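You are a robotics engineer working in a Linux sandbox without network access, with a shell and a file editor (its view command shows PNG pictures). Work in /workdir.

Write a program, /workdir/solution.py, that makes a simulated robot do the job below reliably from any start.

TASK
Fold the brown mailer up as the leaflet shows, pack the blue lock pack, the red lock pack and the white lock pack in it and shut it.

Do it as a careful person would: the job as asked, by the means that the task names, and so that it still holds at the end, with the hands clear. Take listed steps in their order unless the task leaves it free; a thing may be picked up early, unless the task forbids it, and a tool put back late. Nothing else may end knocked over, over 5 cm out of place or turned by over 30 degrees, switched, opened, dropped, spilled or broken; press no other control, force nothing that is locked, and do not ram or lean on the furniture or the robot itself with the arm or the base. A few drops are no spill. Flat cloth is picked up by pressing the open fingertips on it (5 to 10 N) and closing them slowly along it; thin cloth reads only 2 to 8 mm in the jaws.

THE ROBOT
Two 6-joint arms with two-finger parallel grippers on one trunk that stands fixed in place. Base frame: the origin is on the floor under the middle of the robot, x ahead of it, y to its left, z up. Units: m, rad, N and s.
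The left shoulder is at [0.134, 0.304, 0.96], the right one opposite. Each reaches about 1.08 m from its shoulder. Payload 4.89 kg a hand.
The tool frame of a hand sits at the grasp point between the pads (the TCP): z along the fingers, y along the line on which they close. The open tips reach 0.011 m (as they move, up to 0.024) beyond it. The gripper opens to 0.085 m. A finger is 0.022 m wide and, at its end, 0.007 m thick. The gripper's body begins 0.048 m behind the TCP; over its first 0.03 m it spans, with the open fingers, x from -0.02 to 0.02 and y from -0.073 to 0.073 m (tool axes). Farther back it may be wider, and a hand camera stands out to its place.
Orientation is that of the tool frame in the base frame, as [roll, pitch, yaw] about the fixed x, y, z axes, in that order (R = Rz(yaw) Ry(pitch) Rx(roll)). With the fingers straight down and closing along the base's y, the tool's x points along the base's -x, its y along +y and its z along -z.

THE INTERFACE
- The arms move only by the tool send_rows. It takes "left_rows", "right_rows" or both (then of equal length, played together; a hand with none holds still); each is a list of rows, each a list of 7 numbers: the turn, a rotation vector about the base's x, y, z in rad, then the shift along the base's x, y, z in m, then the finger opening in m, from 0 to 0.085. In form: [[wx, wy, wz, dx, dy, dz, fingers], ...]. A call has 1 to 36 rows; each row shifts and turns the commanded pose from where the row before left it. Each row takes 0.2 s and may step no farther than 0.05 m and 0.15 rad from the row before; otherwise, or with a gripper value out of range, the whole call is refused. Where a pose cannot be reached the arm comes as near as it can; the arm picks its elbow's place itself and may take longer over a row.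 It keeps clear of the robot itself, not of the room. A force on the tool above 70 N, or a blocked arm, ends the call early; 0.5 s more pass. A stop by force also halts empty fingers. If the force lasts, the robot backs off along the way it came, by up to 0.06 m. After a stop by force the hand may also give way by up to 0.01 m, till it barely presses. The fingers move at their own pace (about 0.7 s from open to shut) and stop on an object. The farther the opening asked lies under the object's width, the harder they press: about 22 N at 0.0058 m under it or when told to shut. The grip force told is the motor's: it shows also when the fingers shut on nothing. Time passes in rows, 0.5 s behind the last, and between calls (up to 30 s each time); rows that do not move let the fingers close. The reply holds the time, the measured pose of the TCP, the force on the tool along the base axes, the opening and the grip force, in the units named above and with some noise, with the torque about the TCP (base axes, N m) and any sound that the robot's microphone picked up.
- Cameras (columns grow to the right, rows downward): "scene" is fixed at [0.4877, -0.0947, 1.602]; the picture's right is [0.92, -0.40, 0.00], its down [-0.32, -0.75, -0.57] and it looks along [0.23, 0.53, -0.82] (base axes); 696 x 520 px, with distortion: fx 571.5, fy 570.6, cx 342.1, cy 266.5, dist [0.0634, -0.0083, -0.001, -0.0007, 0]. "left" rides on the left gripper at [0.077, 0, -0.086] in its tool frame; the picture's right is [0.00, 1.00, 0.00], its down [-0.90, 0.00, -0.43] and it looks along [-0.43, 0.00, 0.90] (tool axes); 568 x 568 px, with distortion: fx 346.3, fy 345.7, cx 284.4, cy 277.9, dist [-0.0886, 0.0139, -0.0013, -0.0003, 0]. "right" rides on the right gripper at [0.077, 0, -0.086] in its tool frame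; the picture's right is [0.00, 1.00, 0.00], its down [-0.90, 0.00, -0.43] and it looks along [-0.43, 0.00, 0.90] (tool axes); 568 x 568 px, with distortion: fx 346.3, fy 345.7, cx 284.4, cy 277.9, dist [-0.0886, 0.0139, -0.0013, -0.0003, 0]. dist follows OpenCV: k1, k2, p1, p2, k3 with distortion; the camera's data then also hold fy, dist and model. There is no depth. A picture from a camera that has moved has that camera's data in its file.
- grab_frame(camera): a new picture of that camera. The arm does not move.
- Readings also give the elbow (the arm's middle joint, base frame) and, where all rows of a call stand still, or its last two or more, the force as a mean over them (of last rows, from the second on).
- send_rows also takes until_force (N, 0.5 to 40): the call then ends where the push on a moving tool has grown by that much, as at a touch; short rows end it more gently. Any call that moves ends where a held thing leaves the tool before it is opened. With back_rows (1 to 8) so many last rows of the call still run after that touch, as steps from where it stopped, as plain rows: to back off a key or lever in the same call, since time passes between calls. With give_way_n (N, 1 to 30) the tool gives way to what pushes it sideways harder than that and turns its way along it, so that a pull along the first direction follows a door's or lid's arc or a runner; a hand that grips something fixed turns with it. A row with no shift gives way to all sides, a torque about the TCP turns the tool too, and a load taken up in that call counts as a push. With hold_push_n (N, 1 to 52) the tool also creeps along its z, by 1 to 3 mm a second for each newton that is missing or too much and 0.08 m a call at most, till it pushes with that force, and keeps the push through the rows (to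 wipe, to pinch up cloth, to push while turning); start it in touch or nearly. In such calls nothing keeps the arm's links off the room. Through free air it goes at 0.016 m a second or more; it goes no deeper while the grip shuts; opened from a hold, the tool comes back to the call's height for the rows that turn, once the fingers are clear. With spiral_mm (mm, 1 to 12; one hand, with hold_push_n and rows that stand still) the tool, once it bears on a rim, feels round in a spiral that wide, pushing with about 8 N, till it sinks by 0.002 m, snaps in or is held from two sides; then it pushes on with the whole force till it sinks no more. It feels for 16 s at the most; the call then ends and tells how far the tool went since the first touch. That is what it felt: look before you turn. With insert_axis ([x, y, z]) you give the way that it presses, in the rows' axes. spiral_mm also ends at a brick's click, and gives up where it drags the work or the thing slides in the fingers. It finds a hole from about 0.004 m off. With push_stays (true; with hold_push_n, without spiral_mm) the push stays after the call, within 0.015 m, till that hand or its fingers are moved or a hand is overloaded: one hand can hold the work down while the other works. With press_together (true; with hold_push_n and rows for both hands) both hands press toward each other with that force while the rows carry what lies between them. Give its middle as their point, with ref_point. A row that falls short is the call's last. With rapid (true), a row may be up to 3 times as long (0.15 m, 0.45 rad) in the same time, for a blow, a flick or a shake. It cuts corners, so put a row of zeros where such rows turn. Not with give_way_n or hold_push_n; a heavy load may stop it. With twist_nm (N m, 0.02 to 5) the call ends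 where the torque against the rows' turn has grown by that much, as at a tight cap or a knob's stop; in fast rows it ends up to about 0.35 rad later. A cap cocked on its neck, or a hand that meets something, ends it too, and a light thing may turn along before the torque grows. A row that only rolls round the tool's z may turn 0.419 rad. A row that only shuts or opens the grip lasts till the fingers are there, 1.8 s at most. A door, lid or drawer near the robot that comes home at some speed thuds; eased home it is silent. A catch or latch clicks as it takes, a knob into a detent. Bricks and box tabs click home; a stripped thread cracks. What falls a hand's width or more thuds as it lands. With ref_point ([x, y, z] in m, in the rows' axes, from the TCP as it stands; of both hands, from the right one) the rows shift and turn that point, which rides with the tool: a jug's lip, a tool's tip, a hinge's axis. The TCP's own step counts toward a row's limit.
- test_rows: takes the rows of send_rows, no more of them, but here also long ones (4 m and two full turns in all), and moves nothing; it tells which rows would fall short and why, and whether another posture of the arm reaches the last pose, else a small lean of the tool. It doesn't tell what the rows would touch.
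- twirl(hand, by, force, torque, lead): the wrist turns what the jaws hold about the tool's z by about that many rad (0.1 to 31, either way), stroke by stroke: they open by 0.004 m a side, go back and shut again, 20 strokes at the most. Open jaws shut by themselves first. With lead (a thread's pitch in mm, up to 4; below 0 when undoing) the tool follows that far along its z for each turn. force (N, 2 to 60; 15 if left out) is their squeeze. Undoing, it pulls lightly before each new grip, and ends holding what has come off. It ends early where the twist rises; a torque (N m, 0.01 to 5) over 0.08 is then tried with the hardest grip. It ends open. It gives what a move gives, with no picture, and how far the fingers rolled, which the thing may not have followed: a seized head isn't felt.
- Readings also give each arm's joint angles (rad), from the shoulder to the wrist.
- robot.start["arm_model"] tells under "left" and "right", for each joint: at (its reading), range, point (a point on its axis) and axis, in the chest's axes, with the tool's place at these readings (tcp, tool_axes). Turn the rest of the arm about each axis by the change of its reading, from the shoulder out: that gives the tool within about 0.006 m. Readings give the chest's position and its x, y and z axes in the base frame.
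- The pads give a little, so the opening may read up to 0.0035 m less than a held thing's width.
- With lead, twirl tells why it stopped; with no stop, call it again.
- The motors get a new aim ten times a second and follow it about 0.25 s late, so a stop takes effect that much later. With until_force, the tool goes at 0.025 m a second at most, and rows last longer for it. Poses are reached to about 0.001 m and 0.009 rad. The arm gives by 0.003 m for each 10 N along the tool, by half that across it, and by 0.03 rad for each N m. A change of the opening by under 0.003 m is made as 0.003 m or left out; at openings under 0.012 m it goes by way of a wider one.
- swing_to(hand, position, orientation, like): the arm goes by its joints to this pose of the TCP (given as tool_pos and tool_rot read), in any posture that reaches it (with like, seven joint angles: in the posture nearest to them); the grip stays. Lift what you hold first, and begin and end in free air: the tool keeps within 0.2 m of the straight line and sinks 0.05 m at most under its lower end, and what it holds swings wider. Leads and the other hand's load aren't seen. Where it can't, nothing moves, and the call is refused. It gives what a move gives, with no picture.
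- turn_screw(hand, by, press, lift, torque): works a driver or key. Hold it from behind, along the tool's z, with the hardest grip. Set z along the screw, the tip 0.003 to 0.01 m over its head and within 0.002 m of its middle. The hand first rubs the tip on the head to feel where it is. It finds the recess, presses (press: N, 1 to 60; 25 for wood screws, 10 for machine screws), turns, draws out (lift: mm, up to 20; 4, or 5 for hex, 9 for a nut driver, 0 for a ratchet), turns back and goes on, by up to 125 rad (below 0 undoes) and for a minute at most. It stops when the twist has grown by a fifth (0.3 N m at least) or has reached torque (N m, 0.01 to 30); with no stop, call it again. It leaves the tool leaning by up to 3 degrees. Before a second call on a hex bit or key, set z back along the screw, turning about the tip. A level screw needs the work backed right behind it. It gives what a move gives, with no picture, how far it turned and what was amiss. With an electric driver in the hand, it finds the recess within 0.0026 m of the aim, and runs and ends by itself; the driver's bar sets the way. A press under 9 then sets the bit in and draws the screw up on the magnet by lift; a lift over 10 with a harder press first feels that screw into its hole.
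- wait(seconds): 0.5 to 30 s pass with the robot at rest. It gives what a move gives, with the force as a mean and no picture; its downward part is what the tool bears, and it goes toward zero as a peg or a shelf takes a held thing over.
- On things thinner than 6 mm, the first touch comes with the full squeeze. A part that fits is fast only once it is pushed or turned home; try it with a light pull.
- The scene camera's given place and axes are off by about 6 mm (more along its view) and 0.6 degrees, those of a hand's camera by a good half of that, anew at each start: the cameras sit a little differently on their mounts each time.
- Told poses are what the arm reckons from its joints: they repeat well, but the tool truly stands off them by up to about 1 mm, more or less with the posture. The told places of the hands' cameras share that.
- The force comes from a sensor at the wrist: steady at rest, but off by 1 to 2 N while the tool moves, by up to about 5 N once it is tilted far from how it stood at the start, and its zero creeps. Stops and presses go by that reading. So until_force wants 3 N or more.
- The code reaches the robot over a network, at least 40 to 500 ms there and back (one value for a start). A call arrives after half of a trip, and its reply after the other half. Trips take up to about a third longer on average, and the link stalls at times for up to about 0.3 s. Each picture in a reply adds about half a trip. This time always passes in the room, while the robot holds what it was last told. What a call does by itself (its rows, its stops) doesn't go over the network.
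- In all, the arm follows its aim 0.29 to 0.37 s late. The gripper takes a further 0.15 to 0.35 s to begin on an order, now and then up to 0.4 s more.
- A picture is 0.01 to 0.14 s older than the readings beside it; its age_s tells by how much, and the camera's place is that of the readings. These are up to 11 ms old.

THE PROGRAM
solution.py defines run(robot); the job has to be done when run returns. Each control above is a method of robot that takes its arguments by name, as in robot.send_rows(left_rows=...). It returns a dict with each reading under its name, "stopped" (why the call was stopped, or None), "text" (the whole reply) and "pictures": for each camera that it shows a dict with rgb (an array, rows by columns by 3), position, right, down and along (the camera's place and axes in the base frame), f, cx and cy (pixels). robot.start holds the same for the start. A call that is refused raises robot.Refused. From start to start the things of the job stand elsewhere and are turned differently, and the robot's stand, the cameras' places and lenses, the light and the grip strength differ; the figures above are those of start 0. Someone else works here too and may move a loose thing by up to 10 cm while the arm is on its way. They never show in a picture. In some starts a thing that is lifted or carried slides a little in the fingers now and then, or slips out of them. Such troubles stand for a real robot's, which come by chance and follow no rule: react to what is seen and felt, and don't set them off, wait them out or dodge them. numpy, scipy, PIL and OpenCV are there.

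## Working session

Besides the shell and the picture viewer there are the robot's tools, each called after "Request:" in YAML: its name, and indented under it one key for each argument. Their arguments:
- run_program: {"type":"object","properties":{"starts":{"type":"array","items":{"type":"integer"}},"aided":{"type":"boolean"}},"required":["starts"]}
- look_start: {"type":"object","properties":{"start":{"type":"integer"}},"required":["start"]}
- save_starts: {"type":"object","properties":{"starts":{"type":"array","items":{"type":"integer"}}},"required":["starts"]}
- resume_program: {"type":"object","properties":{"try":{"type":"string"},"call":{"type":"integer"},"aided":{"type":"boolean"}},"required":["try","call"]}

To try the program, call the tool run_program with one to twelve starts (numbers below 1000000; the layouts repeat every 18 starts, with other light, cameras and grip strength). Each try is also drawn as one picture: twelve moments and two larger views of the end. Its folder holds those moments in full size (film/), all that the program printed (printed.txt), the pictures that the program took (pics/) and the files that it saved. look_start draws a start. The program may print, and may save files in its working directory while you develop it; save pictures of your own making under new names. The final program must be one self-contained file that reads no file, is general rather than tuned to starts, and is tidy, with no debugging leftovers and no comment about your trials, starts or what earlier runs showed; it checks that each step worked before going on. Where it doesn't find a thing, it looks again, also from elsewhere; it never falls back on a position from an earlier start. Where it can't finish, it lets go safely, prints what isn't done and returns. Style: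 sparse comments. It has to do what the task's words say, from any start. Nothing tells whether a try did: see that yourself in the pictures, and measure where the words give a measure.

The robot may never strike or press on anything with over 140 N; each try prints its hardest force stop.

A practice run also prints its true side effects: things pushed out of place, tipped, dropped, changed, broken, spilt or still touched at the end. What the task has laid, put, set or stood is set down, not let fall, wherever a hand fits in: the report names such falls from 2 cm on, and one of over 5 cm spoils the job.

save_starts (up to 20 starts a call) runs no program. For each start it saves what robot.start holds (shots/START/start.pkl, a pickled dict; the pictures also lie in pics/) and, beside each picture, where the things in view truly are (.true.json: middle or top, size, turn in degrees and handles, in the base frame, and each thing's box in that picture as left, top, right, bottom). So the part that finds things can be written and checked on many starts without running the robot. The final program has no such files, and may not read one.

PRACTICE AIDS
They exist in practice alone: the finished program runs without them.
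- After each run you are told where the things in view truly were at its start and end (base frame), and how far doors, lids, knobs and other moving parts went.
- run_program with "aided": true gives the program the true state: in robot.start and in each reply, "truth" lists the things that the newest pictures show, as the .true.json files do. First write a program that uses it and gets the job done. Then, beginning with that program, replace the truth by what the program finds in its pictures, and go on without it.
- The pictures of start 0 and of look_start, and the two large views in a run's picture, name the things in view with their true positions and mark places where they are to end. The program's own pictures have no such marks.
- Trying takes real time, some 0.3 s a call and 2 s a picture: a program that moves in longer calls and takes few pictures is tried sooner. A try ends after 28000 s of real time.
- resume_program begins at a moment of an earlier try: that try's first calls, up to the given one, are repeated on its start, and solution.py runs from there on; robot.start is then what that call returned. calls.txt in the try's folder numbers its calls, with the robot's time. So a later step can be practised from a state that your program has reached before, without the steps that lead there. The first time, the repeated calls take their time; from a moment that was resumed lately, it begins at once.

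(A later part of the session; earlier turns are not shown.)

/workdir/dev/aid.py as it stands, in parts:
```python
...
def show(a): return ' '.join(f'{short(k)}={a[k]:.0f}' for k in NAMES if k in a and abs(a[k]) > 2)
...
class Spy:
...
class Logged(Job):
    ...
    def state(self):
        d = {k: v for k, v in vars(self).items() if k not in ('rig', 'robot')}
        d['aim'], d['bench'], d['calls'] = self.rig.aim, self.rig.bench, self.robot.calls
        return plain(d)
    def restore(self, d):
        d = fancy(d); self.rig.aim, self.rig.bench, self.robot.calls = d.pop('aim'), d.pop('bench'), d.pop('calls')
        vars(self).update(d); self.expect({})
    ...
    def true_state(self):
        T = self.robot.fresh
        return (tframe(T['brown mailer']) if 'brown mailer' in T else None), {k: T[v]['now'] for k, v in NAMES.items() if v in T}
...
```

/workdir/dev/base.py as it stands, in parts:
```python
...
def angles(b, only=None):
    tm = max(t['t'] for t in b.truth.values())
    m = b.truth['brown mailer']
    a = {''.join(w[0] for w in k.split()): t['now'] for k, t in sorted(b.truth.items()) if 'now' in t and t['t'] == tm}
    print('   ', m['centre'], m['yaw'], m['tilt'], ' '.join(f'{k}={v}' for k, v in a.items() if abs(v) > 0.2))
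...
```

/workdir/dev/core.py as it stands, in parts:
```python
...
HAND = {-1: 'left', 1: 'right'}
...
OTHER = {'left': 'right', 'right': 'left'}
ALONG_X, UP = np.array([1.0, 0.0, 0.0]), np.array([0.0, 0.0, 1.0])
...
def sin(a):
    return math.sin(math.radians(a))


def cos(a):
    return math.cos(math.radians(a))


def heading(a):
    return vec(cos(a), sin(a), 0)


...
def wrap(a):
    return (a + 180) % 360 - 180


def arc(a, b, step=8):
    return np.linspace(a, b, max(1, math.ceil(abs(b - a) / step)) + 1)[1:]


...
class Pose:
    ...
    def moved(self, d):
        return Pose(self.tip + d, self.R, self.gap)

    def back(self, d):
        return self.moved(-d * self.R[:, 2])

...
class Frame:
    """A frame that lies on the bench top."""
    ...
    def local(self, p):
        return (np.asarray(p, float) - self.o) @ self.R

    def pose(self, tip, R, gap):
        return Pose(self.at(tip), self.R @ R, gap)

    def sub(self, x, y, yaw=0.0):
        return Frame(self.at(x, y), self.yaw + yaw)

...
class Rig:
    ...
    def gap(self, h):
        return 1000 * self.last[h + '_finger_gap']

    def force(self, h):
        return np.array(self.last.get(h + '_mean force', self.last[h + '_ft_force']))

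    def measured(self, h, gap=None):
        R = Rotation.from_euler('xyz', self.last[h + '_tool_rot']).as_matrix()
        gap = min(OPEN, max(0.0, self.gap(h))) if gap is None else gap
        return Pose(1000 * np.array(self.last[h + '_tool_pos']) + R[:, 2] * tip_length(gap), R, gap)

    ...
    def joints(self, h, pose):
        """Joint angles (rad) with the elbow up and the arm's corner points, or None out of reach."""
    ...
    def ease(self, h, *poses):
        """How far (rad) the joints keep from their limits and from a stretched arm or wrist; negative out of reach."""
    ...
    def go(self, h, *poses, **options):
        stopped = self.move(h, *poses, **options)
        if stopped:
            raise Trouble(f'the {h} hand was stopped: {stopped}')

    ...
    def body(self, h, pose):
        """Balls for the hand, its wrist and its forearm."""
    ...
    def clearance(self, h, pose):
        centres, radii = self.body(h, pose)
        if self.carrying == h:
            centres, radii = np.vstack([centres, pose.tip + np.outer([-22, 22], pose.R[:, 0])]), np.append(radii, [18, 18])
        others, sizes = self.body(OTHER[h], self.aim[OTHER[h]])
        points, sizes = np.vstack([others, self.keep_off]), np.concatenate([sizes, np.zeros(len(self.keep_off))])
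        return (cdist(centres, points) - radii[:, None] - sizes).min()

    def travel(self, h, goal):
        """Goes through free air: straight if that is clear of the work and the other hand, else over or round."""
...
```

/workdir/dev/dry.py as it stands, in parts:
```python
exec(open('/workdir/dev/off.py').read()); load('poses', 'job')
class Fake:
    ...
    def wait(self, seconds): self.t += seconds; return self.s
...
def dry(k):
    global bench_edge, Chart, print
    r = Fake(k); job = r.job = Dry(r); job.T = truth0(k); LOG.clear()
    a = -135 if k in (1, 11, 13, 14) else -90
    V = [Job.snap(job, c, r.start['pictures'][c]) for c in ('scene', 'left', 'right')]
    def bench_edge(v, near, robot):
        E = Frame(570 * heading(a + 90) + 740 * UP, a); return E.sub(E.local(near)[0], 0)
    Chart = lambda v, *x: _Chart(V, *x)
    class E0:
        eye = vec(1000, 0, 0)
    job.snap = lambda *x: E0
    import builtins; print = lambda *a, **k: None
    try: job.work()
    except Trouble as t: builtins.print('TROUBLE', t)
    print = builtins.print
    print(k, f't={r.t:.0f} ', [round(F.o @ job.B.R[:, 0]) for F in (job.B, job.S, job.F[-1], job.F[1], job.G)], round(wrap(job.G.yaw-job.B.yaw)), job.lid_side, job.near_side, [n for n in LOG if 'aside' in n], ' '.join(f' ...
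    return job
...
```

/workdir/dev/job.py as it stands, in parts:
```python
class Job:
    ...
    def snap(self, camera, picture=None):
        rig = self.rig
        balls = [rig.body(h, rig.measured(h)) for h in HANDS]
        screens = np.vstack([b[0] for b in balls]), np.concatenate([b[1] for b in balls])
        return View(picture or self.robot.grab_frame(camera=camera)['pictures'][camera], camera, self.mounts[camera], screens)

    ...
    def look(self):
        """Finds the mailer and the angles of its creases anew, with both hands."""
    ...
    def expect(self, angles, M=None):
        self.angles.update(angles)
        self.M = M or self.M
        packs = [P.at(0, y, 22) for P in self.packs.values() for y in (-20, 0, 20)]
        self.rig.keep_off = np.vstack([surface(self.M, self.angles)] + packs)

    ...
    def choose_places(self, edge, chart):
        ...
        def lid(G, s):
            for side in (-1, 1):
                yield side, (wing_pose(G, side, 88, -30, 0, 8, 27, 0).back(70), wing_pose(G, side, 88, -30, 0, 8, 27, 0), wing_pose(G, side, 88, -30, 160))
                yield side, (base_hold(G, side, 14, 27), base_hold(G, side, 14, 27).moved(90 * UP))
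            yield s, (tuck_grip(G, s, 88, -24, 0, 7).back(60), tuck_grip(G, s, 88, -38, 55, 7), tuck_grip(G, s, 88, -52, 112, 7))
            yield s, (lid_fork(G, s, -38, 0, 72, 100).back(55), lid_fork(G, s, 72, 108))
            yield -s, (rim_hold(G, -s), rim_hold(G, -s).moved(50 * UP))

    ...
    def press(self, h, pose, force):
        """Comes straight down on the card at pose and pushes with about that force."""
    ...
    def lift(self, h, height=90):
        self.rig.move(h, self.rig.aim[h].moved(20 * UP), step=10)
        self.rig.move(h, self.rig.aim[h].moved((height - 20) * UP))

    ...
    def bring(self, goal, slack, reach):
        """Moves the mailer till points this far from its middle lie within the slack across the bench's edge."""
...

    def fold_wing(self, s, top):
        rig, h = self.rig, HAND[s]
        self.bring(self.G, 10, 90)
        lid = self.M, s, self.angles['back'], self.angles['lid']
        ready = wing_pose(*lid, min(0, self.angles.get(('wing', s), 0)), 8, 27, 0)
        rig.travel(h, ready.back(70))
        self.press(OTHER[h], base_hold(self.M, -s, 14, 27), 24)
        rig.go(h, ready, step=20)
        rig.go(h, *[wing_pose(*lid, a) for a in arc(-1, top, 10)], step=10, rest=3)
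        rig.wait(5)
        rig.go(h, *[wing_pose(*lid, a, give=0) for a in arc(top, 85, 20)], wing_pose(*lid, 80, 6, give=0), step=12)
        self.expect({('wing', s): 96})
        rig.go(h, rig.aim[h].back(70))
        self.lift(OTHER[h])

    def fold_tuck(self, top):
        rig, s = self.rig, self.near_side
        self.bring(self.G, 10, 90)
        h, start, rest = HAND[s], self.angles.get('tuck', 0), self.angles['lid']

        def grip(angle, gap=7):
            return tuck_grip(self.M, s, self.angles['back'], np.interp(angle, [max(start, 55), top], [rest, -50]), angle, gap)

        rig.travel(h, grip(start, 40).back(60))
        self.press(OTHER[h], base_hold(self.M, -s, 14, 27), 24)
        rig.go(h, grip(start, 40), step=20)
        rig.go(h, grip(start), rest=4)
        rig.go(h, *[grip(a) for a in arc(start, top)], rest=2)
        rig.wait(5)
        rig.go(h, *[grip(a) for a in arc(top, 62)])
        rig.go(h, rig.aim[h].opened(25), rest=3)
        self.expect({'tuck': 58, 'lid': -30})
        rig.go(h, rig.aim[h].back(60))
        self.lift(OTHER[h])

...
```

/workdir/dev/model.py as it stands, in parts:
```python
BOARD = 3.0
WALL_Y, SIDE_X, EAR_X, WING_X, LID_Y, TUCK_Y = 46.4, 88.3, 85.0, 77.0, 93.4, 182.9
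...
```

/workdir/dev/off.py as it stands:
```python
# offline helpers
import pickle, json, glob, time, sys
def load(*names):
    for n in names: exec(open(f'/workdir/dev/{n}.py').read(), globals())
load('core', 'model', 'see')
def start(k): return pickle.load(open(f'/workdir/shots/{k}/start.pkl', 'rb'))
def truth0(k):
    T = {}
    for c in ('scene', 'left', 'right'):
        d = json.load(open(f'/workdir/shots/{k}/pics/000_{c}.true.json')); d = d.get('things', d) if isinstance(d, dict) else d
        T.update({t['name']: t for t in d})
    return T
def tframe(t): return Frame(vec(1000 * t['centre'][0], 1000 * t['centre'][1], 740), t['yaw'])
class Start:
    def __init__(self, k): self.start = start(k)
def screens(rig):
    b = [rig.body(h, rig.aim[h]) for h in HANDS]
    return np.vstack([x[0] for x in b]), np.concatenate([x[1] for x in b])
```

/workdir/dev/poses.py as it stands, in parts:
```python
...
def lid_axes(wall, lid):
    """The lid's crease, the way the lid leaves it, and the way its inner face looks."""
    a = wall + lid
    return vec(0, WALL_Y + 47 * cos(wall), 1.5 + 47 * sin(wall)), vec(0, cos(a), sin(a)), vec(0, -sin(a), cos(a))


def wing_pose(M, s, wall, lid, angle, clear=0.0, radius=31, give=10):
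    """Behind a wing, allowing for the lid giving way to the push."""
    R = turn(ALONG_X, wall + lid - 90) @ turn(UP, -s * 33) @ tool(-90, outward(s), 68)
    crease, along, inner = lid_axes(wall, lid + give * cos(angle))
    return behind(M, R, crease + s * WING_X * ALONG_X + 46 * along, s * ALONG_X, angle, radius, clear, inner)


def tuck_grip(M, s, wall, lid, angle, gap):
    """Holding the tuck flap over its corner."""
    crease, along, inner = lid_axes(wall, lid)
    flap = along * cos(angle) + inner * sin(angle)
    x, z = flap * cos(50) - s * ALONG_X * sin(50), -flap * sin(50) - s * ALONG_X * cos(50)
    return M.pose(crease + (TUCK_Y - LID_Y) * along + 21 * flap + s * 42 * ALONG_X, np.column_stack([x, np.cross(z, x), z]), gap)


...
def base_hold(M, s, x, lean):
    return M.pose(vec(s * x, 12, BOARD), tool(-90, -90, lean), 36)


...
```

```bash
cd /workdir/runs/029_start0; cut -c1-220 printed.txt | head -34; ls | head -60 | tr '\n' ' '
```

```text
edge 576.0 -89.91 [-375, -375, -345, -345, -355] 5 -1 -1
[54 t=107 r3] drag: B[ 3. 71.] 2 off(-0,4,-1) tilt=0 
[70 t=137 r4] drag: B[-15.  51.] 68 off(16,15,-22) tilt=0 
[86 t=164 r5] drag: B[-2. 37.] 87 off(2,2,-3) tilt=0 
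[102 t=191 r6] drag: B[ 0. 36.] 90 off(1,-0,-0) tilt=0 
[130 t=258 r7] drag: B[ 2. 37.] 91 off(1,-2,1) tilt=0 ba=90 li=-21 Lbe=-33
[154 t=319 r8] fold_wall -1 158: B[-3. 38.] 89 off(1,5,-2) tilt=0 fr=87 ba=83 Lfe=-13
[167 t=345 r9] carry: B[31. 11.] -0 off(1,-0,-0) tilt=0 Rfe=-13 Rbe=-33
[195 t=407 r10] carry: B[31. 11.] -0 off(0,0,0) tilt=0 fr=81 Lfe=92 Lbe=92
[222 t=464 r11] fold_ears 1 162: B[31. 12.] -0 off(0,1,0) tilt=0 Rfe=95 Rbe=91
[252 t=526 r12] roll_side 1: B[31. 14.] -0 off(0,2,0) tilt=0 Rfe=89 Ro=90 Rt=73 Ri=106
   [257]  heard: click
click True
[266 t=547 r13] click_side 1: B[31. 14.] -0 off(0,0,0) tilt=0 Rt=94 Ri=85
[295 t=608 r14] roll_side -1: B[30. 14.] -0 off(-1,0,0) tilt=0 Lfe=89 Lo=90 Lt=77 Li=102
   [300]  heard: click
click True
[308 t=627 r15] click_side -1: B[30. 15.] -0 off(0,1,0) tilt=0 Lt=95 Li=84
[321 t=654 r16] carry: B[20. 58.] 5 off(-0,-4,-0) tilt=0 
[340 t=696 r17] carry: B[11. 59.] 9 off(-9,2,4) tilt=0 li=2 Rw=7
[365 t=754 r18] fold_tuck 115: B[ 9. 60.] 7 off(-2,1,-2) tilt=0 
[385 t=796 r19] fold_wing -1 162: B[ 9. 61.] 6 off(0,1,-1) tilt=0 li=-6 Lw=97
   [396] stopped in row 3 (left hand): the force on the tool changed by as much
put stopped in row 3 (left hand): the force on the tool changed by as much as was asked; the commanded pose now lies on the row's line, as far along as the tool got [-2.6 -0.4 45.6] 33.8
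[404 t=826 r21] move_pack blue True: B[53. 64.] 2 off(44,-2,-4) tilt=0 fr=90
   pack blue [-29. -14.  14.] -1 90
   [415] stopped in row 9 (left hand): the force on the tool changed by as much
put stopped in row 9 (left hand): the force on the tool changed by as much as was asked; the commanded pose now lies on the row's line, as far along as the tool got [-0.4 -0.4  3. ] 33.8
[423 t=861 r23] move_pack white True: B[53. 64.] 2 off(0,0,0) tilt=0 
   [434] stopped in row 9 (left hand): the force on the tool changed by as much
put stopped in row 9 (left hand): the force on the tool changed by as much as was asked; the commanded pose now lies on the row's line, as far along as the tool got [0.9 1.  7.8] 33.8
[442 t=893 r25] move_pack red True: B[53. 64.] 2 off(0,0,0) tilt=0 
   pack white [-3.  0. 11.] -1 0
   [445] stopped in row 6 (left hand): the force on the tool changed by as much
calls.txt film film.png pics printed.txt rec001.pkl rec002.pkl rec003.pkl rec004.pkl rec005.pkl rec006.pkl rec007.pkl rec008.pkl rec009.pkl rec010.pkl rec011.pkl rec012.pkl rec013.pkl rec014.pkl rec015.pkl rec016.pkl rec017.pkl rec018.pkl rec019.pkl rec020.pkl rec021.pkl rec022.pkl rec023.pkl rec024.pkl rec025.pkl solution.py state0054.pkl state0070.pkl state0086.pkl state0102.pkl state0130.pkl state0154.pkl state0167.pkl state0195.pkl state0222.pkl state0252.pkl state0266.pkl state0295.pkl state0308.pkl state0321.pkl state0340.pkl state0365.pkl state0385.pkl state0404.pkl state0423.pkl state0442.pkl 
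```

View /workdir/runs/029_start0/film.png

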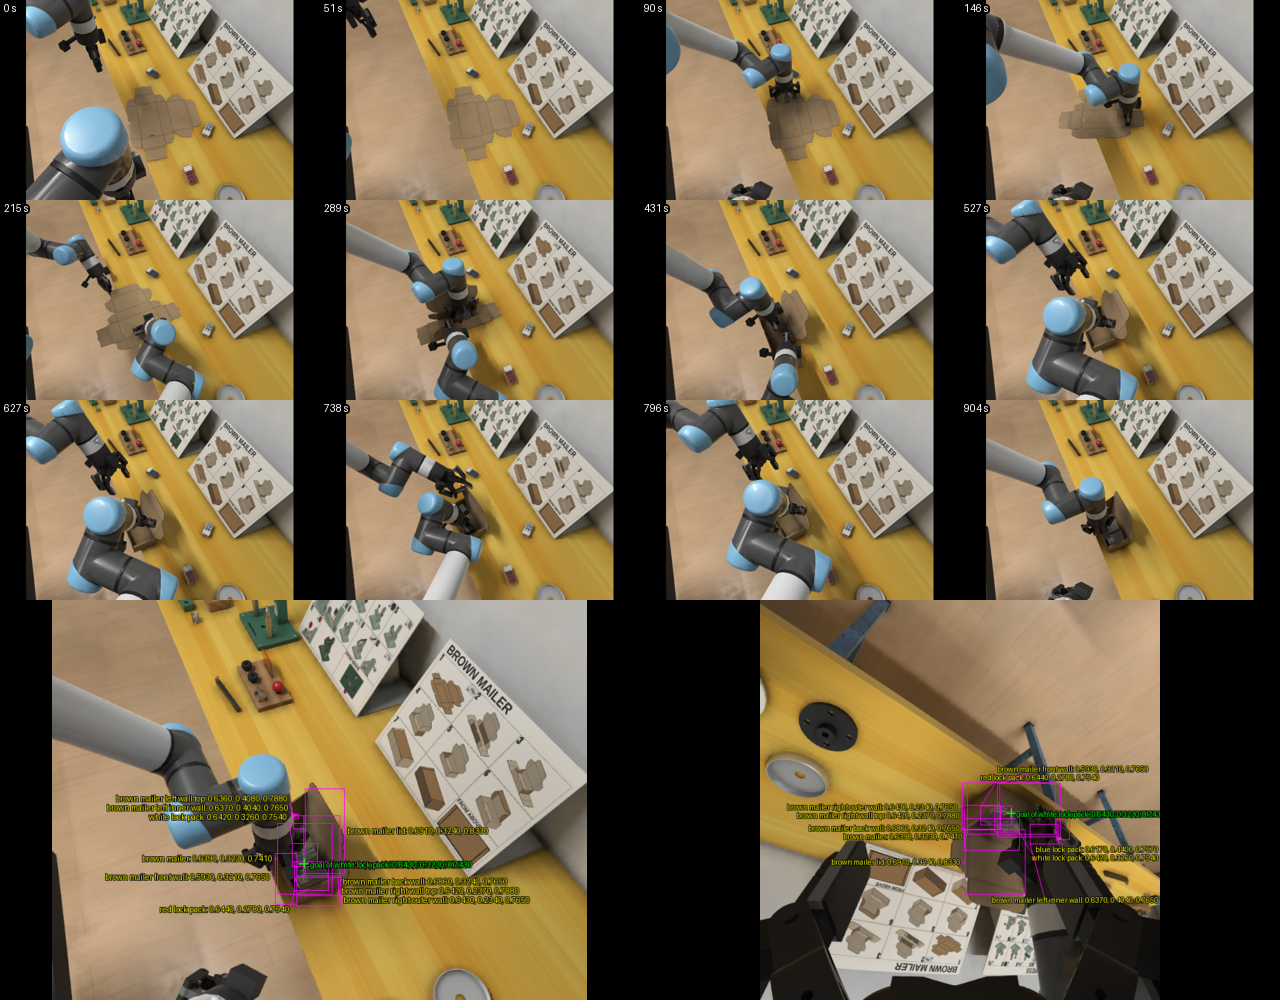

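```bash
cd /workdir/dev; cat > res.sh <<'E'
#!/bin/bash
# res.sh RUN CALL snippet.py [more files before the harness]
cd /workdir/dev; f=$(ls ../runs/$1_*/state$(printf %04d $2).pkl); sn=$3; shift 3
python3 - $f > /tmp/state.py <<'P'
import sys,base64,zlib
print('import zlib\nSTATE = pickle.loads(zlib.decompress(base64.b64decode(%r)))' % base64.b64encode(zlib.compress(open(sys.argv[1],'rb').read())))
P
./mk.sh core.py model.py see.py poses.py job.py "$@" aid.py /tmp/state.py $sn
E
chmod +x res.sh
cat >> aid.py <<'E'
def peek(job, tag, h, *cams):
    job.robot.fresh = {}
    for c in cams or (h, 'scene'): job.snap(c)
    M, a = job.true_state(); rig = job.rig
    print(' ', tag, show({k: v for k, v in a.items() if k in WATCH}), 'M', np.round(job.M.local(M.o)[:2]) if M else None, round(wrap(M.yaw - job.M.yaw)) if M else '', 'F', np.round(rig.force(h) @ job.M.R, 1), 'err', np.round((rig.measured(h, rig.aim[h].gap).tip - rig.aim[h].tip) @ job.M.R, 1), f'gap {rig.gap(h):.1f}')
WATCH = ('lid', 'tuck', 'back', ('wing', 1), ('wing', -1))
def resumed(robot, cls=None):
    job = (cls or Aided)(Spy(robot)); job.restore(STATE); return job
E
cat > s1.py <<'E'
def run(robot):
    job = resumed(robot); rig = job.rig; s, h = 1, 'right'
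    print(show(job.angles))
    lid = job.M, s, job.angles['back'], job.angles['lid']
    ready = wing_pose(*lid, 0, 8, 27, 0)
    rig.travel(h, ready.back(70)); peek(job, 'back', h)
    job.press(OTHER[h], base_hold(job.M, -s, 14, 27), 24)
    rig.go(h, ready, step=20, rest=3); peek(job, 'ready', h)
    for a0, a1 in ((-1, 0), (0, 15), (15, 30), (30, 45), (45, 60), (60, 80), (80, 100)):
        rig.go(h, *[wing_pose(*lid, a) for a in arc(a0, a1, 10)], step=10, rest=3); peek(job, a1, h)
E
./res.sh 029 321 s1.py
```

```text
(no output)
```

Request:
resume_program:
  try: "029_start0"
  call: 321
  aided: true

```text
start 0: the program ran to its end; ended at 686 s after 31 calls; force stops 0; side effects: sample mailer is still touched; sample mailer right dust is still touched; picture: runs/030_start0/film.png
truly, at the start (base frame, m): brown mailer middle [0.656, 0.376, 0.741], turned -103.0 degrees; blue lock pack middle [0.774, 0.618, 0.751], turned -153.0 degrees; brown mailer inside top [0.66, 0.376, 0.743], turned -103.0 degrees; red lock pack middle [0.704, 0.088, 0.751], turned 175.0 degrees; white lock pack middle [0.865, 0.224, 0.751], turned -52.0 degrees; brown mailer left front ear middle [0.612, 0.493, 0.741], turned to -0.0 degrees (shut 90.0, open 0.0); brown mailer left wall top middle [0.686, 0.512, 0.741], turned to -0.0 degrees (shut 90.0, open 0.0); brown mailer left inner wall middle [0.692, 0.537, 0.741], turned to 0.0 degrees (shut 90.0, open 0.0); brown mailer left outer wall middle [0.68, 0.486, 0.741], turned to -0.0 degrees (shut 90.0, open 0.0); brown mailer front wall middle [0.588, 0.392, 0.741], turned to 0.0 degrees (shut 90.0, open 0.0); brown mailer left back ear middle [0.745, 0.464, 0.741], turned to 0.0 degrees (shut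 90.0, open 0.0); brown mailer right front ear middle [0.566, 0.289, 0.741], turned to -0.0 degrees (shut 90.0, open 0.0); brown mailer back wall middle [0.724, 0.361, 0.741], turned to -0.0 degrees (shut 90.0, open 0.0); black rotor middle [0.667, -0.035, 0.749], turned -78.0 degrees; brown mailer right inner wall middle [0.62, 0.215, 0.741], turned to 0.0 degrees (shut 90.0, open 0.0); brown mailer right outer wall middle [0.632, 0.267, 0.741], turned to -0.0 degrees (shut 90.0, open 0.0)
truly, at the end (base frame, m): brown mailer middle [0.633, 0.356, 0.741], turned -85.0 degrees; blue lock pack middle [0.774, 0.618, 0.751], turned -153.0 degrees; brown mailer inside top [0.637, 0.356, 0.743], turned -85.0 degrees; white lock pack middle [0.865, 0.224, 0.751], turned -52.0 degrees; brown mailer right lid wing middle [0.674, 0.266, 0.833], turned to 13.6 degrees (shut 90.0, open 0.0); brown mailer back wall middle [0.678, 0.36, 0.765], turned to 91.6 degrees (shut 90.0, open 0.0); brown mailer front wall middle [0.586, 0.352, 0.765], turned to 89.5 degrees (shut 90.0, open 0.0); brown mailer left inner wall middle [0.626, 0.437, 0.765], turned to 84.3 degrees (shut 90.0, open 0.0); brown mailer left wall top middle [0.625, 0.441, 0.788], turned to 94.9 degrees (shut 90.0, open 0.0); brown mailer left outer wall middle [0.625, 0.444, 0.765], turned to 89.4 degrees (shut 90.0, open 0.0); brown mailer left back ear middle [0.651, 0.443, 0.763], turned to 89.4 degrees (shut 90.0, open 0.0); brown mailer lid middle [0.67, 0.359, 0.833], turned to 8.5 degrees (shut 90.0, open 0.0); brown mailer left front ear middle [0.598, 0.439, 0.764], turned to 89.4 degrees (shut 90.0, open 0.0); brown mailer right wall top middle [0.64, 0.271, 0.788], turned to 93.9 degrees (shut 90.0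, open 0.0); brown mailer right inner wall middle [0.64, 0.275, 0.765], turned to 85.2 degrees (shut 90.0, open 0.0); brown mailer right back ear middle [0.666, 0.274, 0.763], turned to 89.4 degrees (shut 90.0, open 0.0)
truly, parts that move: brown mailer left front ear turns from 90 (shut) to 0 (open) degrees: -0 at the start, -27.9 to 156.8 on the way, 89.4 at the end; brown mailer left wall top turns from 90 (shut) to 0 (open) degrees: -0 at the start, -0 to 99.5 on the way, 94.9 at the end; brown mailer left inner wall turns from 90 (shut) to 0 (open) degrees: 0 at the start, 0 to 109.6 on the way, 84.3 at the end; brown mailer left outer wall turns from 90 (shut) to 0 (open) degrees: -0 at the start, -0.1 to 90.6 on the way, 89.4 at the end; brown mailer front wall turns from 90 (shut) to 0 (open) degrees: 0 at the start, 0 to 146.1 on the way, 89.5 at the end; brown mailer left back ear turns from 90 (shut) to 0 (open) degrees: 0 at the start, -59.7 to 158.1 on the way, 89.4 at the end; brown mailer right front ear turns from 90 (shut) to 0 (open) degrees: -0 at the start, -27.9 to 162.1 on the way, 89.4 at the end; brown mailer back wall turns from 90 (shut) to 0 (open) degrees: -0 at the start, -0 to 154.9 on the way, 91.6 at the end
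fr=80 ba=82 li=-21 Lfe=89 Lbe=89 Lo=89 Lt=95 Li=84 Rfe=89 Rbe=89 Ro=89 Rt=94 Ri=85
  back ba=89 li=-21 M [0. 0.] 0 F [-1.6 -2.9 -2. ] err [0.5 0.6 0.3] gap 0.0
  ready ba=89 li=-21 M [0. 0.] 0 F [-0.6 -2.  -2. ] err [ 0.2 -0.2  0.9] gap 0.0
  0 ba=90 li=-20 M [0. 0.] 0 F [-0.7 -1.8 -2.4] err [0.  0.5 0.6] gap 0.0
  15 ba=90 li=-17 Rw=5 M [0. 0.] 0 F [-0.7 -1.3 -2.3] err [ 0.4 -0.1  0.5] gap 0.0
  30 ba=91 li=-13 Rw=10 M [0. 0.] 0 F [ 0.9 -0.8 -3.5] err [-0.2  0.6  0.7] gap 0.0
  45 ba=91 li=-10 Rw=17 M [0. 0.] 0 F [ 1.2 -0.4 -3.5] err [0.3 0.5 0.8] gap 0.0
  60 ba=92 li=-7 Rw=22 M [0. 0.] 0 F [ 1.6 -0.1 -3.5] err [ 1.3  0.4 -0.2] gap 0.0
  80 ba=92 li=4 Rw=17 M [0. 0.] 0 F [ 1.8 -0.4 -2.2] err [0.5 0.9 0.6] gap 0.0
  100 ba=92 li=8 Rw=14 M [0. 0.] 0 F [ 1.3 -0.8 -1.5] err [-0.   0.3  1.5] gap 0.0
```

```bash
cd /workdir/runs; for r in 026 027; do grep -h "lw=" ${r}_start0/printed.txt | sed -E 's/\[[0-9. ]+\] -?[0-9.]+ [0-9]+//; s/ (l|r)(be|fe|iw|ow|wt)=-?[0-9]+//g; s/ fw=[0-9]+//' | cut -c1-90 | uniq | head -24; done; grep -h "^\[[0-9]*\] [0-9]* [lr] err" 027_start0/printed.txt | cut -c1-90 | head -14
```

```text
[399]   bw=92 l=-10 rlw=16 
[401]   bw=92 l=-10 rlw=43 
[404]   bw=92 l=-16 rlw=86 
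[406]   bw=91 l=-24 rlw=130 
[408]   bw=88 l=-30 rlw=159 
[410]   bw=88 l=-30 rlw=170 tf=-1 
[420] wing done  bw=88 l=-25 rlw=101 
[431]   rlw=101 
[442] held  bw=88 l=-25 rlw=101 
[454]   bw=89 l=-20 rlw=101 tf=20 
[460]   bw=89 llw=-13 l=-21 tf=111 
[473] tuck done  bw=89 llw=-1 l=-22 
[473]   bw=89 llw=-1 l=-22 
[479]   bw=92 llw=16 l=-7 rlw=101 
[482]   bw=92 llw=45 l=-8 rlw=101 
[484]   bw=92 llw=86 l=-13 
[486]   bw=91 llw=129 l=-22 
[490]   bw=89 llw=161 l=-28 tf=58 
[492]   bw=88 llw=171 l=-28 tf=58 
[501] wing done  bw=88 llw=102 l=-23 rlw=101 
[513]   llw=102 rlw=101 
[399] 30 r err=[ 0.3  0.  -0.3] F=[-0.1  1.9 -1.9] gap=0.0  
[401] 60 r err=[ 0.7  0.4 -0.2] F=[ 1.5  1.3 -1.3] gap=0.0  
[404] 90 r err=[ 0.4 -0.4 -0.3] F=[ 1.8  0.3 -0.8] gap=0.0  
[406] 125 r err=[ 0.5 -0.8  0.6] F=[ 3.  -0.9  0. ] gap=0.0  
[408] 160 r err=[ 0.2 -0.9  0.6] F=[ 1.  -1.1  1. ] gap=0.0  
[410] 170 r err=[ 0.7 -0.7 -0.6] F=[ 0.3 -1.4  0.9] gap=0.0  
[454] 40 l err=[ 0.4 -0.7  0.3] F=[ 0.1 -0.9  0.4] gap=8.4  
[457] 80 l err=[ 0.5 -0.4  1.5] F=[-0.7 -0.2  4.6] gap=4.9  
[460] 115 l err=[ 0.3 -1.   2.5] F=[ 0.3 -0.2  6.1] gap=2.7  
[479] 30 l err=[ 0.1  0.  -0. ] F=[-0.1  1.9 -1.8] gap=0.0  
[482] 60 l err=[-0.3 -0.3  0.3] F=[-2.3  1.1 -1.8] gap=0.0  
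[484] 90 l err=[ 0.2 -0.6  0.7] F=[-1.9  0.4 -1.3] gap=0.0  
[486] 125 l err=[-0.3 -0.5  0.8] F=[-3.1 -0.7  0.5] gap=0.0  
[490] 160 l err=[ 0.1 -0.5  0.7] F=[-0.9 -1.2  0.9] gap=0.0  
```

```bash
cd /workdir/runs/030_start0; ls pics | grep right.png | tr '\n' ' '; python3 - <<'E'
import cv2,glob,numpy as np
f=sorted(glob.glob('pics/*_right.png'))[-8:]
im=[cv2.resize(cv2.imread(x)[0:330,130:460],(400,400)) for x in f[1:7]]
im=[np.clip(i*1.6,0,255).astype(np.uint8) for i in im]
cv2.imwrite('/tmp/m.png',np.vstack([np.hstack(im[:3]),np.hstack(im[3:])]))
E
```

```text
371_right.png 378_right.png 381_right.png 384_right.png 387_right.png 390_right.png 393_right.png 396_right.png 399_right.png 
```

View /tmp/m.png

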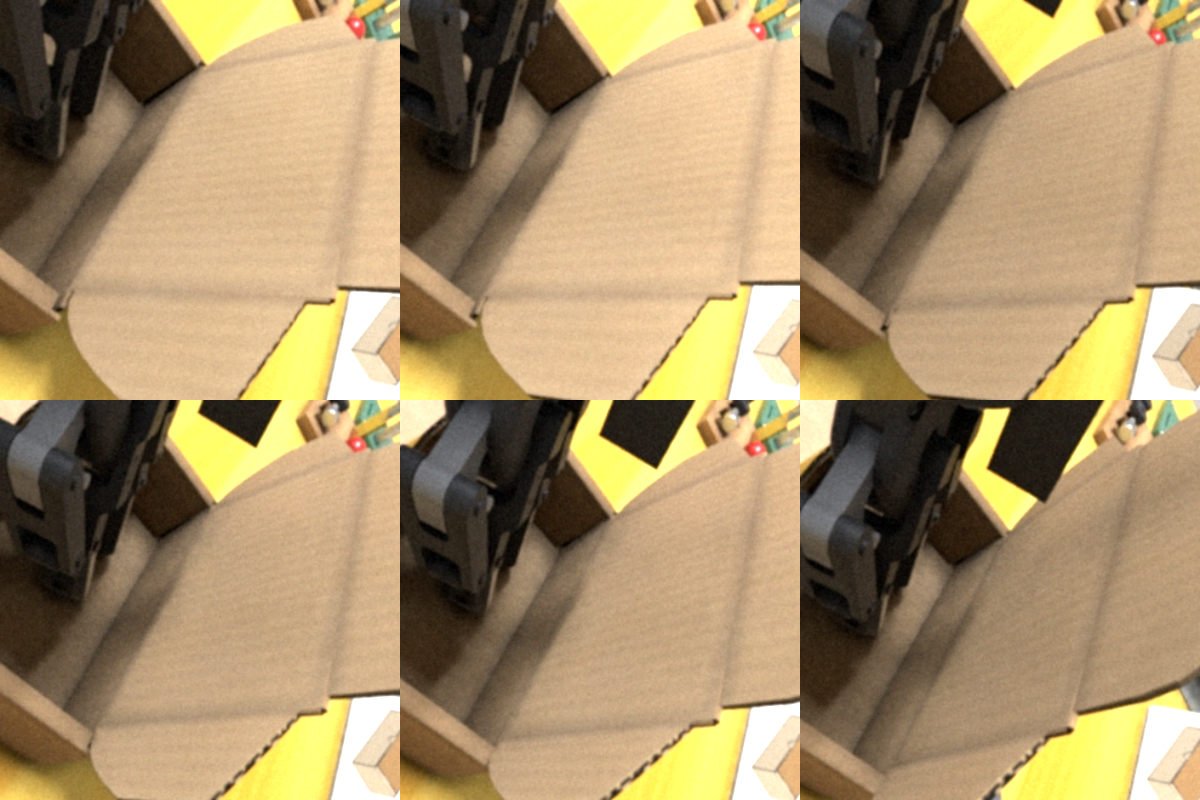

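```bash
cd /workdir/runs/030_start0; python3 - <<'E'
import cv2,glob,numpy as np
f=sorted(glob.glob('pics/*_right.png'))[-8:]
im=[cv2.resize(cv2.imread(f[i])[200:480,130:430],(375,350)) for i in (1,4,5,6)]
im=[np.clip(i*1.6,0,255).astype(np.uint8) for i in im]
cv2.imwrite('/tmp/m.png',np.hstack(im))
E
```

```text
(no output)
```

View /tmp/m.png

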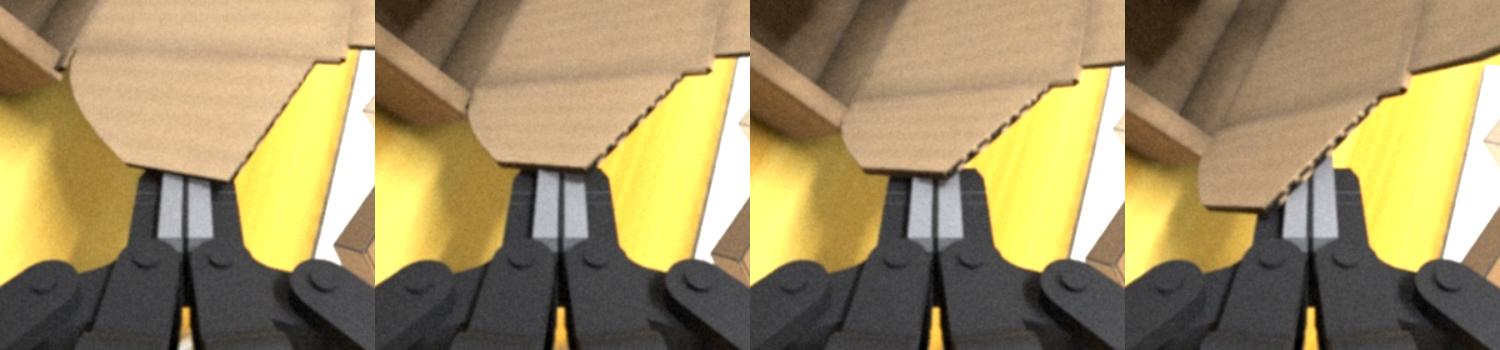

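```bash
cd /workdir/dev; python3 - <<'E'
s=open('poses.py').read()
a=s.index("def wing_pose("); b=s.index("def tuck_grip(")
s=s[:a]+'''def wing_fork(M, s, wall, lid, angle, yaw, gap, radius=29, clear=0.0):
    """The hand from the side, turned by yaw to the front, with its rear fingertip on a wing's outer face."""
    crease, along, inner = lid_axes(wall, lid)

    def way(a):
        return s * ALONG_X * cos(a) + inner * sin(a)

    x, z = along * cos(18) - way(yaw) * sin(18), -way(yaw) * cos(18) - along * sin(18)
    stand = BOARD / 2 + clear + 3.5 * abs(cos(angle - yaw)) + 3.4 * abs(sin(angle - yaw))
    rear = crease + s * WING_X * ALONG_X + 45 * along + radius * way(angle) + stand * way(angle - 90)
    return M.pose(rear + (gap / 2 + 3.5) * way(yaw + 90), np.column_stack([x, np.cross(z, x), z]), gap)


'''+s[b:]
open('poses.py','w').write(s)
s=open('job.py').read()
a=s.index("    def fold_wing(self, s, top):"); b=s.index("    def fold_tuck(self, top):")
s=s[:a]+'''    def fold_wing(self, s, top):
        """Starts the fold with the wing between the fingers, since a plain push would swing the lid instead."""
        rig, h = self.rig, HAND[s]
        self.bring(self.G, 10, 90)
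        M, wall, lid, start = self.M, self.angles['back'], self.angles['lid'], self.angles.get(('wing', s), 0)
        yaw = np.clip(start, 32, 60) if start < 70 else 32
        ready = wing_fork(M, s, wall, lid, yaw, yaw, 52, 14, 31 if start < 20 else 22) if start < 70 else wing_fork(M, s, wall, lid, start, yaw, 30, 27, 10)
        rig.travel(h, ready.back(70))
        self.press(OTHER[h], base_hold(M, -s, 22, 27), 24)
        rig.go(h, ready, step=20)
        if start < 70:
            rig.go(h, *[wing_fork(M, s, wall, lid, yaw, yaw, gap, 14, clear) for gap, clear in ((36, 20), (20, 9), (7, 2))], step=4, rest=2)
            rig.go(h, *[wing_fork(M, s, wall, lid, a, a, 7, 14, 2) for a in arc(yaw, 62, 6)], wing_fork(M, s, wall, lid, 62, 62, 7, 25, 0), step=5)
            rig.go(h, *[wing_fork(M, s, wall, lid, 62, 62, gap, 25) for gap in (15, 23, 30)], step=2, rest=2)
            start = 62
        rig.go(h, *[wing_fork(M, s, wall, lid + 8 * min(0, cos(a)), a, np.interp(a, [start, 100], [62 if start == 62 else yaw, 32]), 30) for a in arc(start, top, 7)], step=10, rest=3)
        rig.wait(5)
        rig.go(h, *[wing_fork(M, s, wall, lid, a, 32, 30) for a in arc(top, 85, 20)], wing_fork(M, s, wall, lid, 80, 32, 30, 29, 6), step=12)
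        self.expect({('wing', s): 96})
        rig.go(h, rig.aim[h].back(70))
        self.lift(OTHER[h])

'''+s[b:]
s=s.replace("(wing_pose(G, side, 88, -30, 0, 8, 27, 0).back(70), wing_pose(G, side, 88, -30, 0, 8, 27, 0), wing_pose(G, side, 88, -30, 160))","(wing_fork(G, side, 88, -30, 32, 32, 52, 14, 31), *(wing_fork(G, side, 88, -30, a, yaw, 30).back(d) for a, yaw, d in ((62, 62, 0), (160, 32, 0), (80, 32, 70))))")
s=s.replace("(base_hold(G, side, 14, 27), base_hold(G, side, 14, 27).moved(90 * UP))","(base_hold(G, side, 22, 27), base_hold(G, side, 22, 27).moved(90 * UP))")
s=s.replace("base_hold(self.M, -s, 14, 27)","base_hold(self.M, -s, 22, 27)")
open('job.py','w').write(s)
s=open('dry.py').read()
s=s.replace("v[4] < 5","v[4] < (40 if 'wing' in n or 'tuck' in n else 5)").replace("if v[0] < .1 or v[1] < 5","if 'wing' in n or v[0] < .1 or v[1] < 5")
open('dry.py','w').write(s)
E
python3 dry.py 0 1 6 13
```

```text
0 t=695  [-376, -376, -346, -346, -336] -15 -1 -1 ['move_asidewh'] fold_wing1:0.09/33 fold_tuck11:-1.00l([-5.0, 217.0, 185.0], [-4.0, 135.0, 48.0])/28 fold_wing-1:0.27/39 shut:0.51/-4
1 t=745  [-425, -425, -335, -445, -425] 0 -1 -1 ['move_asidere'] look:-1.00l([-138.0, 86.0, 151.0], [44.0, -163.0, 56.0])/32 fold_wing1:-0.05r[-0.2, 0.6, 2.3, 3.8, 1.0, -3.0]/33 fold_tuck11:-1.00l([-78.0, 75.0, 221.0], [-111.0, -160.0, 28.0])/28 fold_wing-1:-1.00l([-111.0, 82.0, 179.0], [-49.0, -156.0, 42.0])/39 packbl:0.31/-28 shut:-1.00l([-118.0, 24.0, 233.0], [-155.0, 151.0, 9.0])/-4
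6 t=671  [356, 356, 346, 346, 336] 15 1 1 [] fold_wing-1:0.09/33 fold_tuck11:-1.00r([25.0, 217.0, 185.0], [-176.0, 45.0, 48.0])/28 fold_wing1:0.27/39 shut:0.51/-4
13 t=740  [-402, -402, -302, -442, -282] 20 -1 1 ['move_asidere'] fold_wing-1:-0.04l[0.5, 1.0, 1.3, 3.0, 1.1, 3.0]/33 fold_wing1:-0.15r[-0.3, 0.5, 2.3, 3.4, 1.2, 3.1]/39 shut:0.40/-4
```

```bash
cd /workdir/dev; cat > /tmp/c.py <<'E'
exec(open('/workdir/dev/off.py').read()); load('poses','job')
def wf(M, s, wall, lid, angle, yaw, gap, radius=29, clear=0.0):
    crease, along, inner = lid_axes(wall, lid)
    way=lambda a: s * ALONG_X * cos(a) + inner * sin(a)
    x, z = FL*(along * cos(RISE) - way(yaw) * sin(RISE)), -way(yaw) * cos(RISE) - along * sin(RISE)
    stand = BOARD / 2 + clear + 3.5
    rear = crease + s * WING_X * ALONG_X + 45 * along + radius * way(angle) + stand * way(angle - 90)
    return M.pose(rear + (gap / 2 + 3.5) * way(yaw + 90), np.column_stack([x, np.cross(z, x), z]), gap)
for k,x,y,rot in ((1,-380,75,20),(1,-380,62,10),(0,-350,62,0)):
  r=Start(k); job=Job(r); rig=job.rig
  a=-135 if k==1 else -90
  E=Frame(570*heading(a+90)+740*UP,a); G=E.sub(x,y,rot)
  for RISE in (10,18,30):
    out=[]
    for s in (-1,1):
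      for FL in (1,-1):
        h=HAND[s]; rig.aim[OTHER[h]]=base_hold(G,-s,22,27)
        ps=[wf(G,s,88,-25,32,32,52,14,31).back(60),wf(G,s,88,-25,32,32,52,14,31),wf(G,s,88,-25,62,62,7,14),wf(G,s,88,-25,100,32,30),wf(G,s,88,-33,162,32,30)]
        bodies=[rig.body(h,p) for p in ps]
        low=min((E.local(c)[8:,2]-rr[8:]).min() for c,rr in bodies)
        q=[rig.joints(h,p) for p in ps]; q6=[j[0][5] for j in q if j]
        out.append(f'{rig.ease(h,*ps):5.2f} low{low:3.0f} cl{min(rig.clearance(h,p) for p in ps):3.0f} q6 {min(q6):.1f} {max(q6):.1f}')
    print(k,rot,RISE,' | '.join(out))
E
python3 /tmp/c.py
```

```text
1 20 10 -0.00 low 75 cl 34 q6 2.4 3.0 |  0.33 low 41 cl 34 q6 -0.8 -0.2 | -1.00 low 58 cl 34 q6 -3.0 3.1 |  0.48 low 41 cl 34 q6 -0.3 0.1
1 20 18  0.07 low 92 cl 35 q6 2.2 2.9 |  0.44 low 60 cl 35 q6 -0.9 -0.2 | -1.00 low 92 cl 35 q6 -3.0 3.0 |  0.54 low 60 cl 35 q6 -0.4 0.1
1 20 30  0.16 low116 cl 36 q6 2.1 2.8 |  0.42 low 87 cl 36 q6 -1.0 -0.3 | -1.00 low116 cl 36 q6 -3.1 2.8 |  0.66 low 87 cl 36 q6 -0.6 0.0
1 10 10  0.17 low 75 cl 34 q6 2.0 2.8 |  0.30 low 41 cl 34 q6 -1.2 -0.3 | -1.00 low 49 cl 34 q6 -3.1 3.1 |  0.49 low 41 cl 34 q6 -0.0 0.3
1 10 18  0.26 low 92 cl 35 q6 1.9 2.7 |  0.43 low 60 cl 35 q6 -1.2 -0.4 | -1.00 low 90 cl 35 q6 -3.1 3.1 |  0.50 low 60 cl 35 q6 -0.2 0.3
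1 10 30  0.04 low116 cl 36 q6 1.9 2.6 |  0.04 low 87 cl 36 q6 -1.3 -0.5 | -1.00 low116 cl 36 q6 -2.9 3.0 |  0.59 low 87 cl 36 q6 -0.3 0.2
0 0 10  0.36 low 75 cl 34 q6 1.3 2.5 |  0.36 low 41 cl 34 q6 -1.8 -0.7 | -0.03 low 46 cl 34 q6 -3.0 -2.8 |  0.86 low 41 cl 34 q6 0.1 0.3
0 0 18  0.48 low 92 cl 35 q6 1.4 2.4 |  0.48 low 60 cl 35 q6 -1.7 -0.7 | -0.13 low 84 cl 35 q6 -3.1 -2.8 |  0.85 low 60 cl 35 q6 0.0 0.3
0 0 30  0.62 low116 cl 36 q6 1.5 2.4 |  0.67 low 87 cl 36 q6 -1.6 -0.8 | -1.00 low116 cl 36 q6 -3.1 3.1 |  0.85 low 87 cl 36 q6 -0.1 0.3
```

```bash
cd /workdir/dev; sed -i 's/x, z = along \* cos(18) - way(yaw) \* sin(18), /x, z = way(yaw) * sin(18) - along * cos(18), /' poses.py; sed -i "s/if 'wing' in n or v\[0\]/if v[0]/" dry.py; python3 dry.py 0 1 6 13 14
cat >> aid.py <<'E'
def watched(job, every=1):
    go = job.rig.go
    def g(h, *poses, **o):
        n = len(poses)
        for i in range(0, n, max(5, n // 3) if n > 6 else n):
            go(h, *poses[i:i + (max(5, n // 3) if n > 6 else n)], **{**o, 'rest': max(2, o.get('rest', 0))})
            if o.get('step', 45) <= 20 or n > 3 and o.get('swing') != 8.5: peek(job, f'{h[0]}{n}', h)
    job.rig.go = g
    return go
E
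cat > s1.py <<'E'
def run(robot):
    job = resumed(robot); rig = job.rig
    job.angles['back'] = 89
    press = job.press; go = rig.go
    def p(*a):
        rig.go = go; press(*a); watched(job)
    job.press = p
    job.fold_wing(1, 162); rig.go = go; job.look()
    job.fold_tuck(115); rig.go = go; job.look()
    job.press = press
    job.fold_wing(-1, 162); job.look()
E
./res.sh 029 321 s1.py
```

```text
0 t=665  [-376, -376, -346, -346, -356] 0 -1 -1 [] shut:0.46/-4
1 t=733  [-425, -425, -335, -445, -405] 15 -1 1 ['move_asidere'] shut:0.16/-4
6 t=658  [356, 356, 346, 346, 356] 0 1 1 [] shut:0.46/-4
13 t=716  [-402, -402, -302, -442, -402] 15 -1 1 ['move_asidere'] packbl:0.47/-1 packre:0.38/-2 shut:0.18/-4
14 t=743  [-413, -413, -303, -443, -413] 15 -1 1 ['move_asidebl', 'move_asidere'] shut:0.06/-4
```

Request:
resume_program:
  try: "029_start0"
  call: 321
  aided: true

```text
start 0: the program crashed; ended at 708 s after 41 calls; force stops 0; side effects: none; picture: runs/031_start0/film.png
truly, at the start (base frame, m): brown mailer middle [0.656, 0.376, 0.741], turned -103.0 degrees; blue lock pack middle [0.774, 0.618, 0.751], turned -153.0 degrees; brown mailer inside top [0.66, 0.376, 0.743], turned -103.0 degrees; red lock pack middle [0.704, 0.088, 0.751], turned 175.0 degrees; white lock pack middle [0.865, 0.224, 0.751], turned -52.0 degrees; brown mailer left front ear middle [0.612, 0.493, 0.741], turned to -0.0 degrees (shut 90.0, open 0.0); brown mailer left wall top middle [0.686, 0.512, 0.741], turned to -0.0 degrees (shut 90.0, open 0.0); brown mailer left inner wall middle [0.692, 0.537, 0.741], turned to 0.0 degrees (shut 90.0, open 0.0); brown mailer left outer wall middle [0.68, 0.486, 0.741], turned to -0.0 degrees (shut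 90.0, open 0.0); brown mailer front wall middle [0.588, 0.392, 0.741], turned to 0.0 degrees (shut 90.0, open 0.0); brown mailer left back ear middle [0.745, 0.464, 0.741], turned to 0.0 degrees (shut 90.0, open 0.0); brown mailer right front ear middle [0.566, 0.289, 0.741], turned to -0.0 degrees (shut 90.0, open 0.0); brown mailer back wall middle [0.724, 0.361, 0.741], turned to -0.0 degrees (shut 90.0, open 0.0); black rotor middle [0.667, -0.035, 0.749], turned -78.0 degrees; brown mailer right inner wall middle [0.62, 0.215, 0.741], turned to 0.0 degrees (shut 90.0, open 0.0); brown mailer right outer wall middle [0.632, 0.267, 0.741], turned to -0.0 degrees (shut 90.0, open 0.0)
truly, at the end (base frame, m): brown mailer middle [0.633, 0.356, 0.741], turned -85.0 degrees; blue lock pack middle [0.774, 0.618, 0.751], turned -153.0 degrees; brown mailer inside top [0.637, 0.356, 0.743], turned -85.0 degrees; red lock pack middle [0.704, 0.088, 0.751], turned 175.0 degrees; white lock pack middle [0.865, 0.224, 0.751], turned -52.0 degrees; brown mailer right lid wing middle [0.69, 0.285, 0.837], turned to 93.9 degrees (shut 90.0, open 0.0); brown mailer tuck flap middle [0.724, 0.364, 0.889], turned to -1.0 degrees (shut 90.0, open 0.0); brown mailer left lid wing middle [0.69, 0.455, 0.83], turned to 0.0 degrees (shut 90.0, open 0.0); brown mailer lid middle [0.698, 0.361, 0.83], turned to -22.7 degrees (shut 90.0, open 0.0); brown mailer left wall top middle [0.626, 0.441, 0.788], turned to 94.9 degrees (shut 90.0, open 0.0); brown mailer right wall top middle [0.641, 0.271, 0.788], turned to 93.9 degrees (shut 90.0, open 0.0); brown mailer left outer wall middle [0.625, 0.444, 0.765], turned to 89.4 degrees (shut 90.0, open 0.0); brown mailer left inner wall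 middle [0.626, 0.437, 0.765], turned to 84.3 degrees (shut 90.0, open 0.0); brown mailer right inner wall middle [0.64, 0.275, 0.765], turned to 85.2 degrees (shut 90.0, open 0.0); brown mailer right front ear middle [0.614, 0.269, 0.764], turned to 89.3 degrees (shut 90.0, open 0.0); brown mailer right outer wall middle [0.641, 0.268, 0.765], turned to 89.4 degrees (shut 90.0, open 0.0)
truly, parts that move: brown mailer left front ear turns from 90 (shut) to 0 (open) degrees: -0 at the start, -0 to 89.3 on the way, 89.3 at the end; brown mailer left wall top turns from 90 (shut) to 0 (open) degrees: -0 at the start, -0 to 94.9 on the way, 94.9 at the end; brown mailer left inner wall turns from 90 (shut) to 0 (open) degrees: 0 at the start, 0 to 84.3 on the way, 84.3 at the end; brown mailer left outer wall turns from 90 (shut) to 0 (open) degrees: -0 at the start, -0 to 89.4 on the way, 89.4 at the end; brown mailer front wall turns from 90 (shut) to 0 (open) degrees: 0 at the start, 0 to 89.5 on the way, 89.5 at the end; brown mailer left back ear turns from 90 (shut) to 0 (open) degrees: 0 at the start, 0 to 89.4 on the way, 89.3 at the end; brown mailer right front ear turns from 90 (shut) to 0 (open) degrees: -0 at the start, -0 to 89.4 on the way, 89.3 at the end; brown mailer back wall turns from 90 (shut) to 0 (open) degrees: -0 at the start, -0 to 91 on the way, 89.3 at the end
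  r1 ba=89 li=-21 M [0. 0.] 0 F [-0.4 -1.9 -2.2] err [ 0.7 -0.1  0.7] gap 52.1
  r3 ba=90 li=-18 Rw=22 M [0. 0.] 0 F [ 1.7 -1.5 -1.6] err [0.9 0.3 1.6] gap 8.0
  r6 ba=91 li=-14 Rw=55 M [0. 0.] 0 F [ 1.   0.3 -3.2] err [0.7 0.4 0.9] gap 7.2
  r3 ba=91 li=-15 Rw=56 M [0. 0.] 0 F [ 2.4 -0.5 -1.8] err [ 0.5 -0.1  0.7] gap 30.4
  r15 ba=91 li=-13 Rw=92 M [0. 0.] 0 F [ 2.2 -1.7 -3.4] err [1.3 0.2 1.7] gap 30.4
  r15 ba=90 li=-22 Rw=134 M [0. 0.] 0 F [ 1.7 -2.9 -1.7] err [0.7 0.1 1.4] gap 30.0
  r15 ba=89 li=-28 Rw=159 M [0. 0.] 0 F [ 0.6 -3.5 -1.1] err [0.6 0.1 1.8] gap 29.6
  r5 ba=89 li=-23 Rw=94 M [0. 0.] 0 F [-0.7 -2.4 -2.5] err [-0.1 -0.3  1.2] gap 29.6
Traceback (most recent call last):
  File "solution.py", line 1161, in run
    job.fold_wing(1, 162); rig.go = go; job.look()
                                        ~~~~~~~~^^
  File "solution.py", line 610, in look
    self.follow([self.snap(h) for h in HANDS])
    ~~~~~~~~~~~^^^^^^^^^^^^^^^^^^^^^^^^^^^^^^^
  File "solution.py", line 1116, in follow
    self.record('follow', views)
    ~~~~~~~~~~~^^^^^^^^^^^^^^^^^
  File "solution.py", line 1094, in record
    pickle.dump(dict(kind=kind, label=self.label, state=self.state(), truth=dict(self.robot.fresh), base=self.rig.base, **more,
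    ~~~~~~~~~~~^^^^^^^^^^^^^^^^^^^^^^^^^^^^^^^^^^^^^^^^^^^^^^^^^^^^^^^^^^^^^^^^^^^^^^^^^^^^^^^^^^^^^^^^^^^^^^^^^^^^^^^^^^^^^^^^
AttributeError: Can't get local object 'run.<locals>.p'
```

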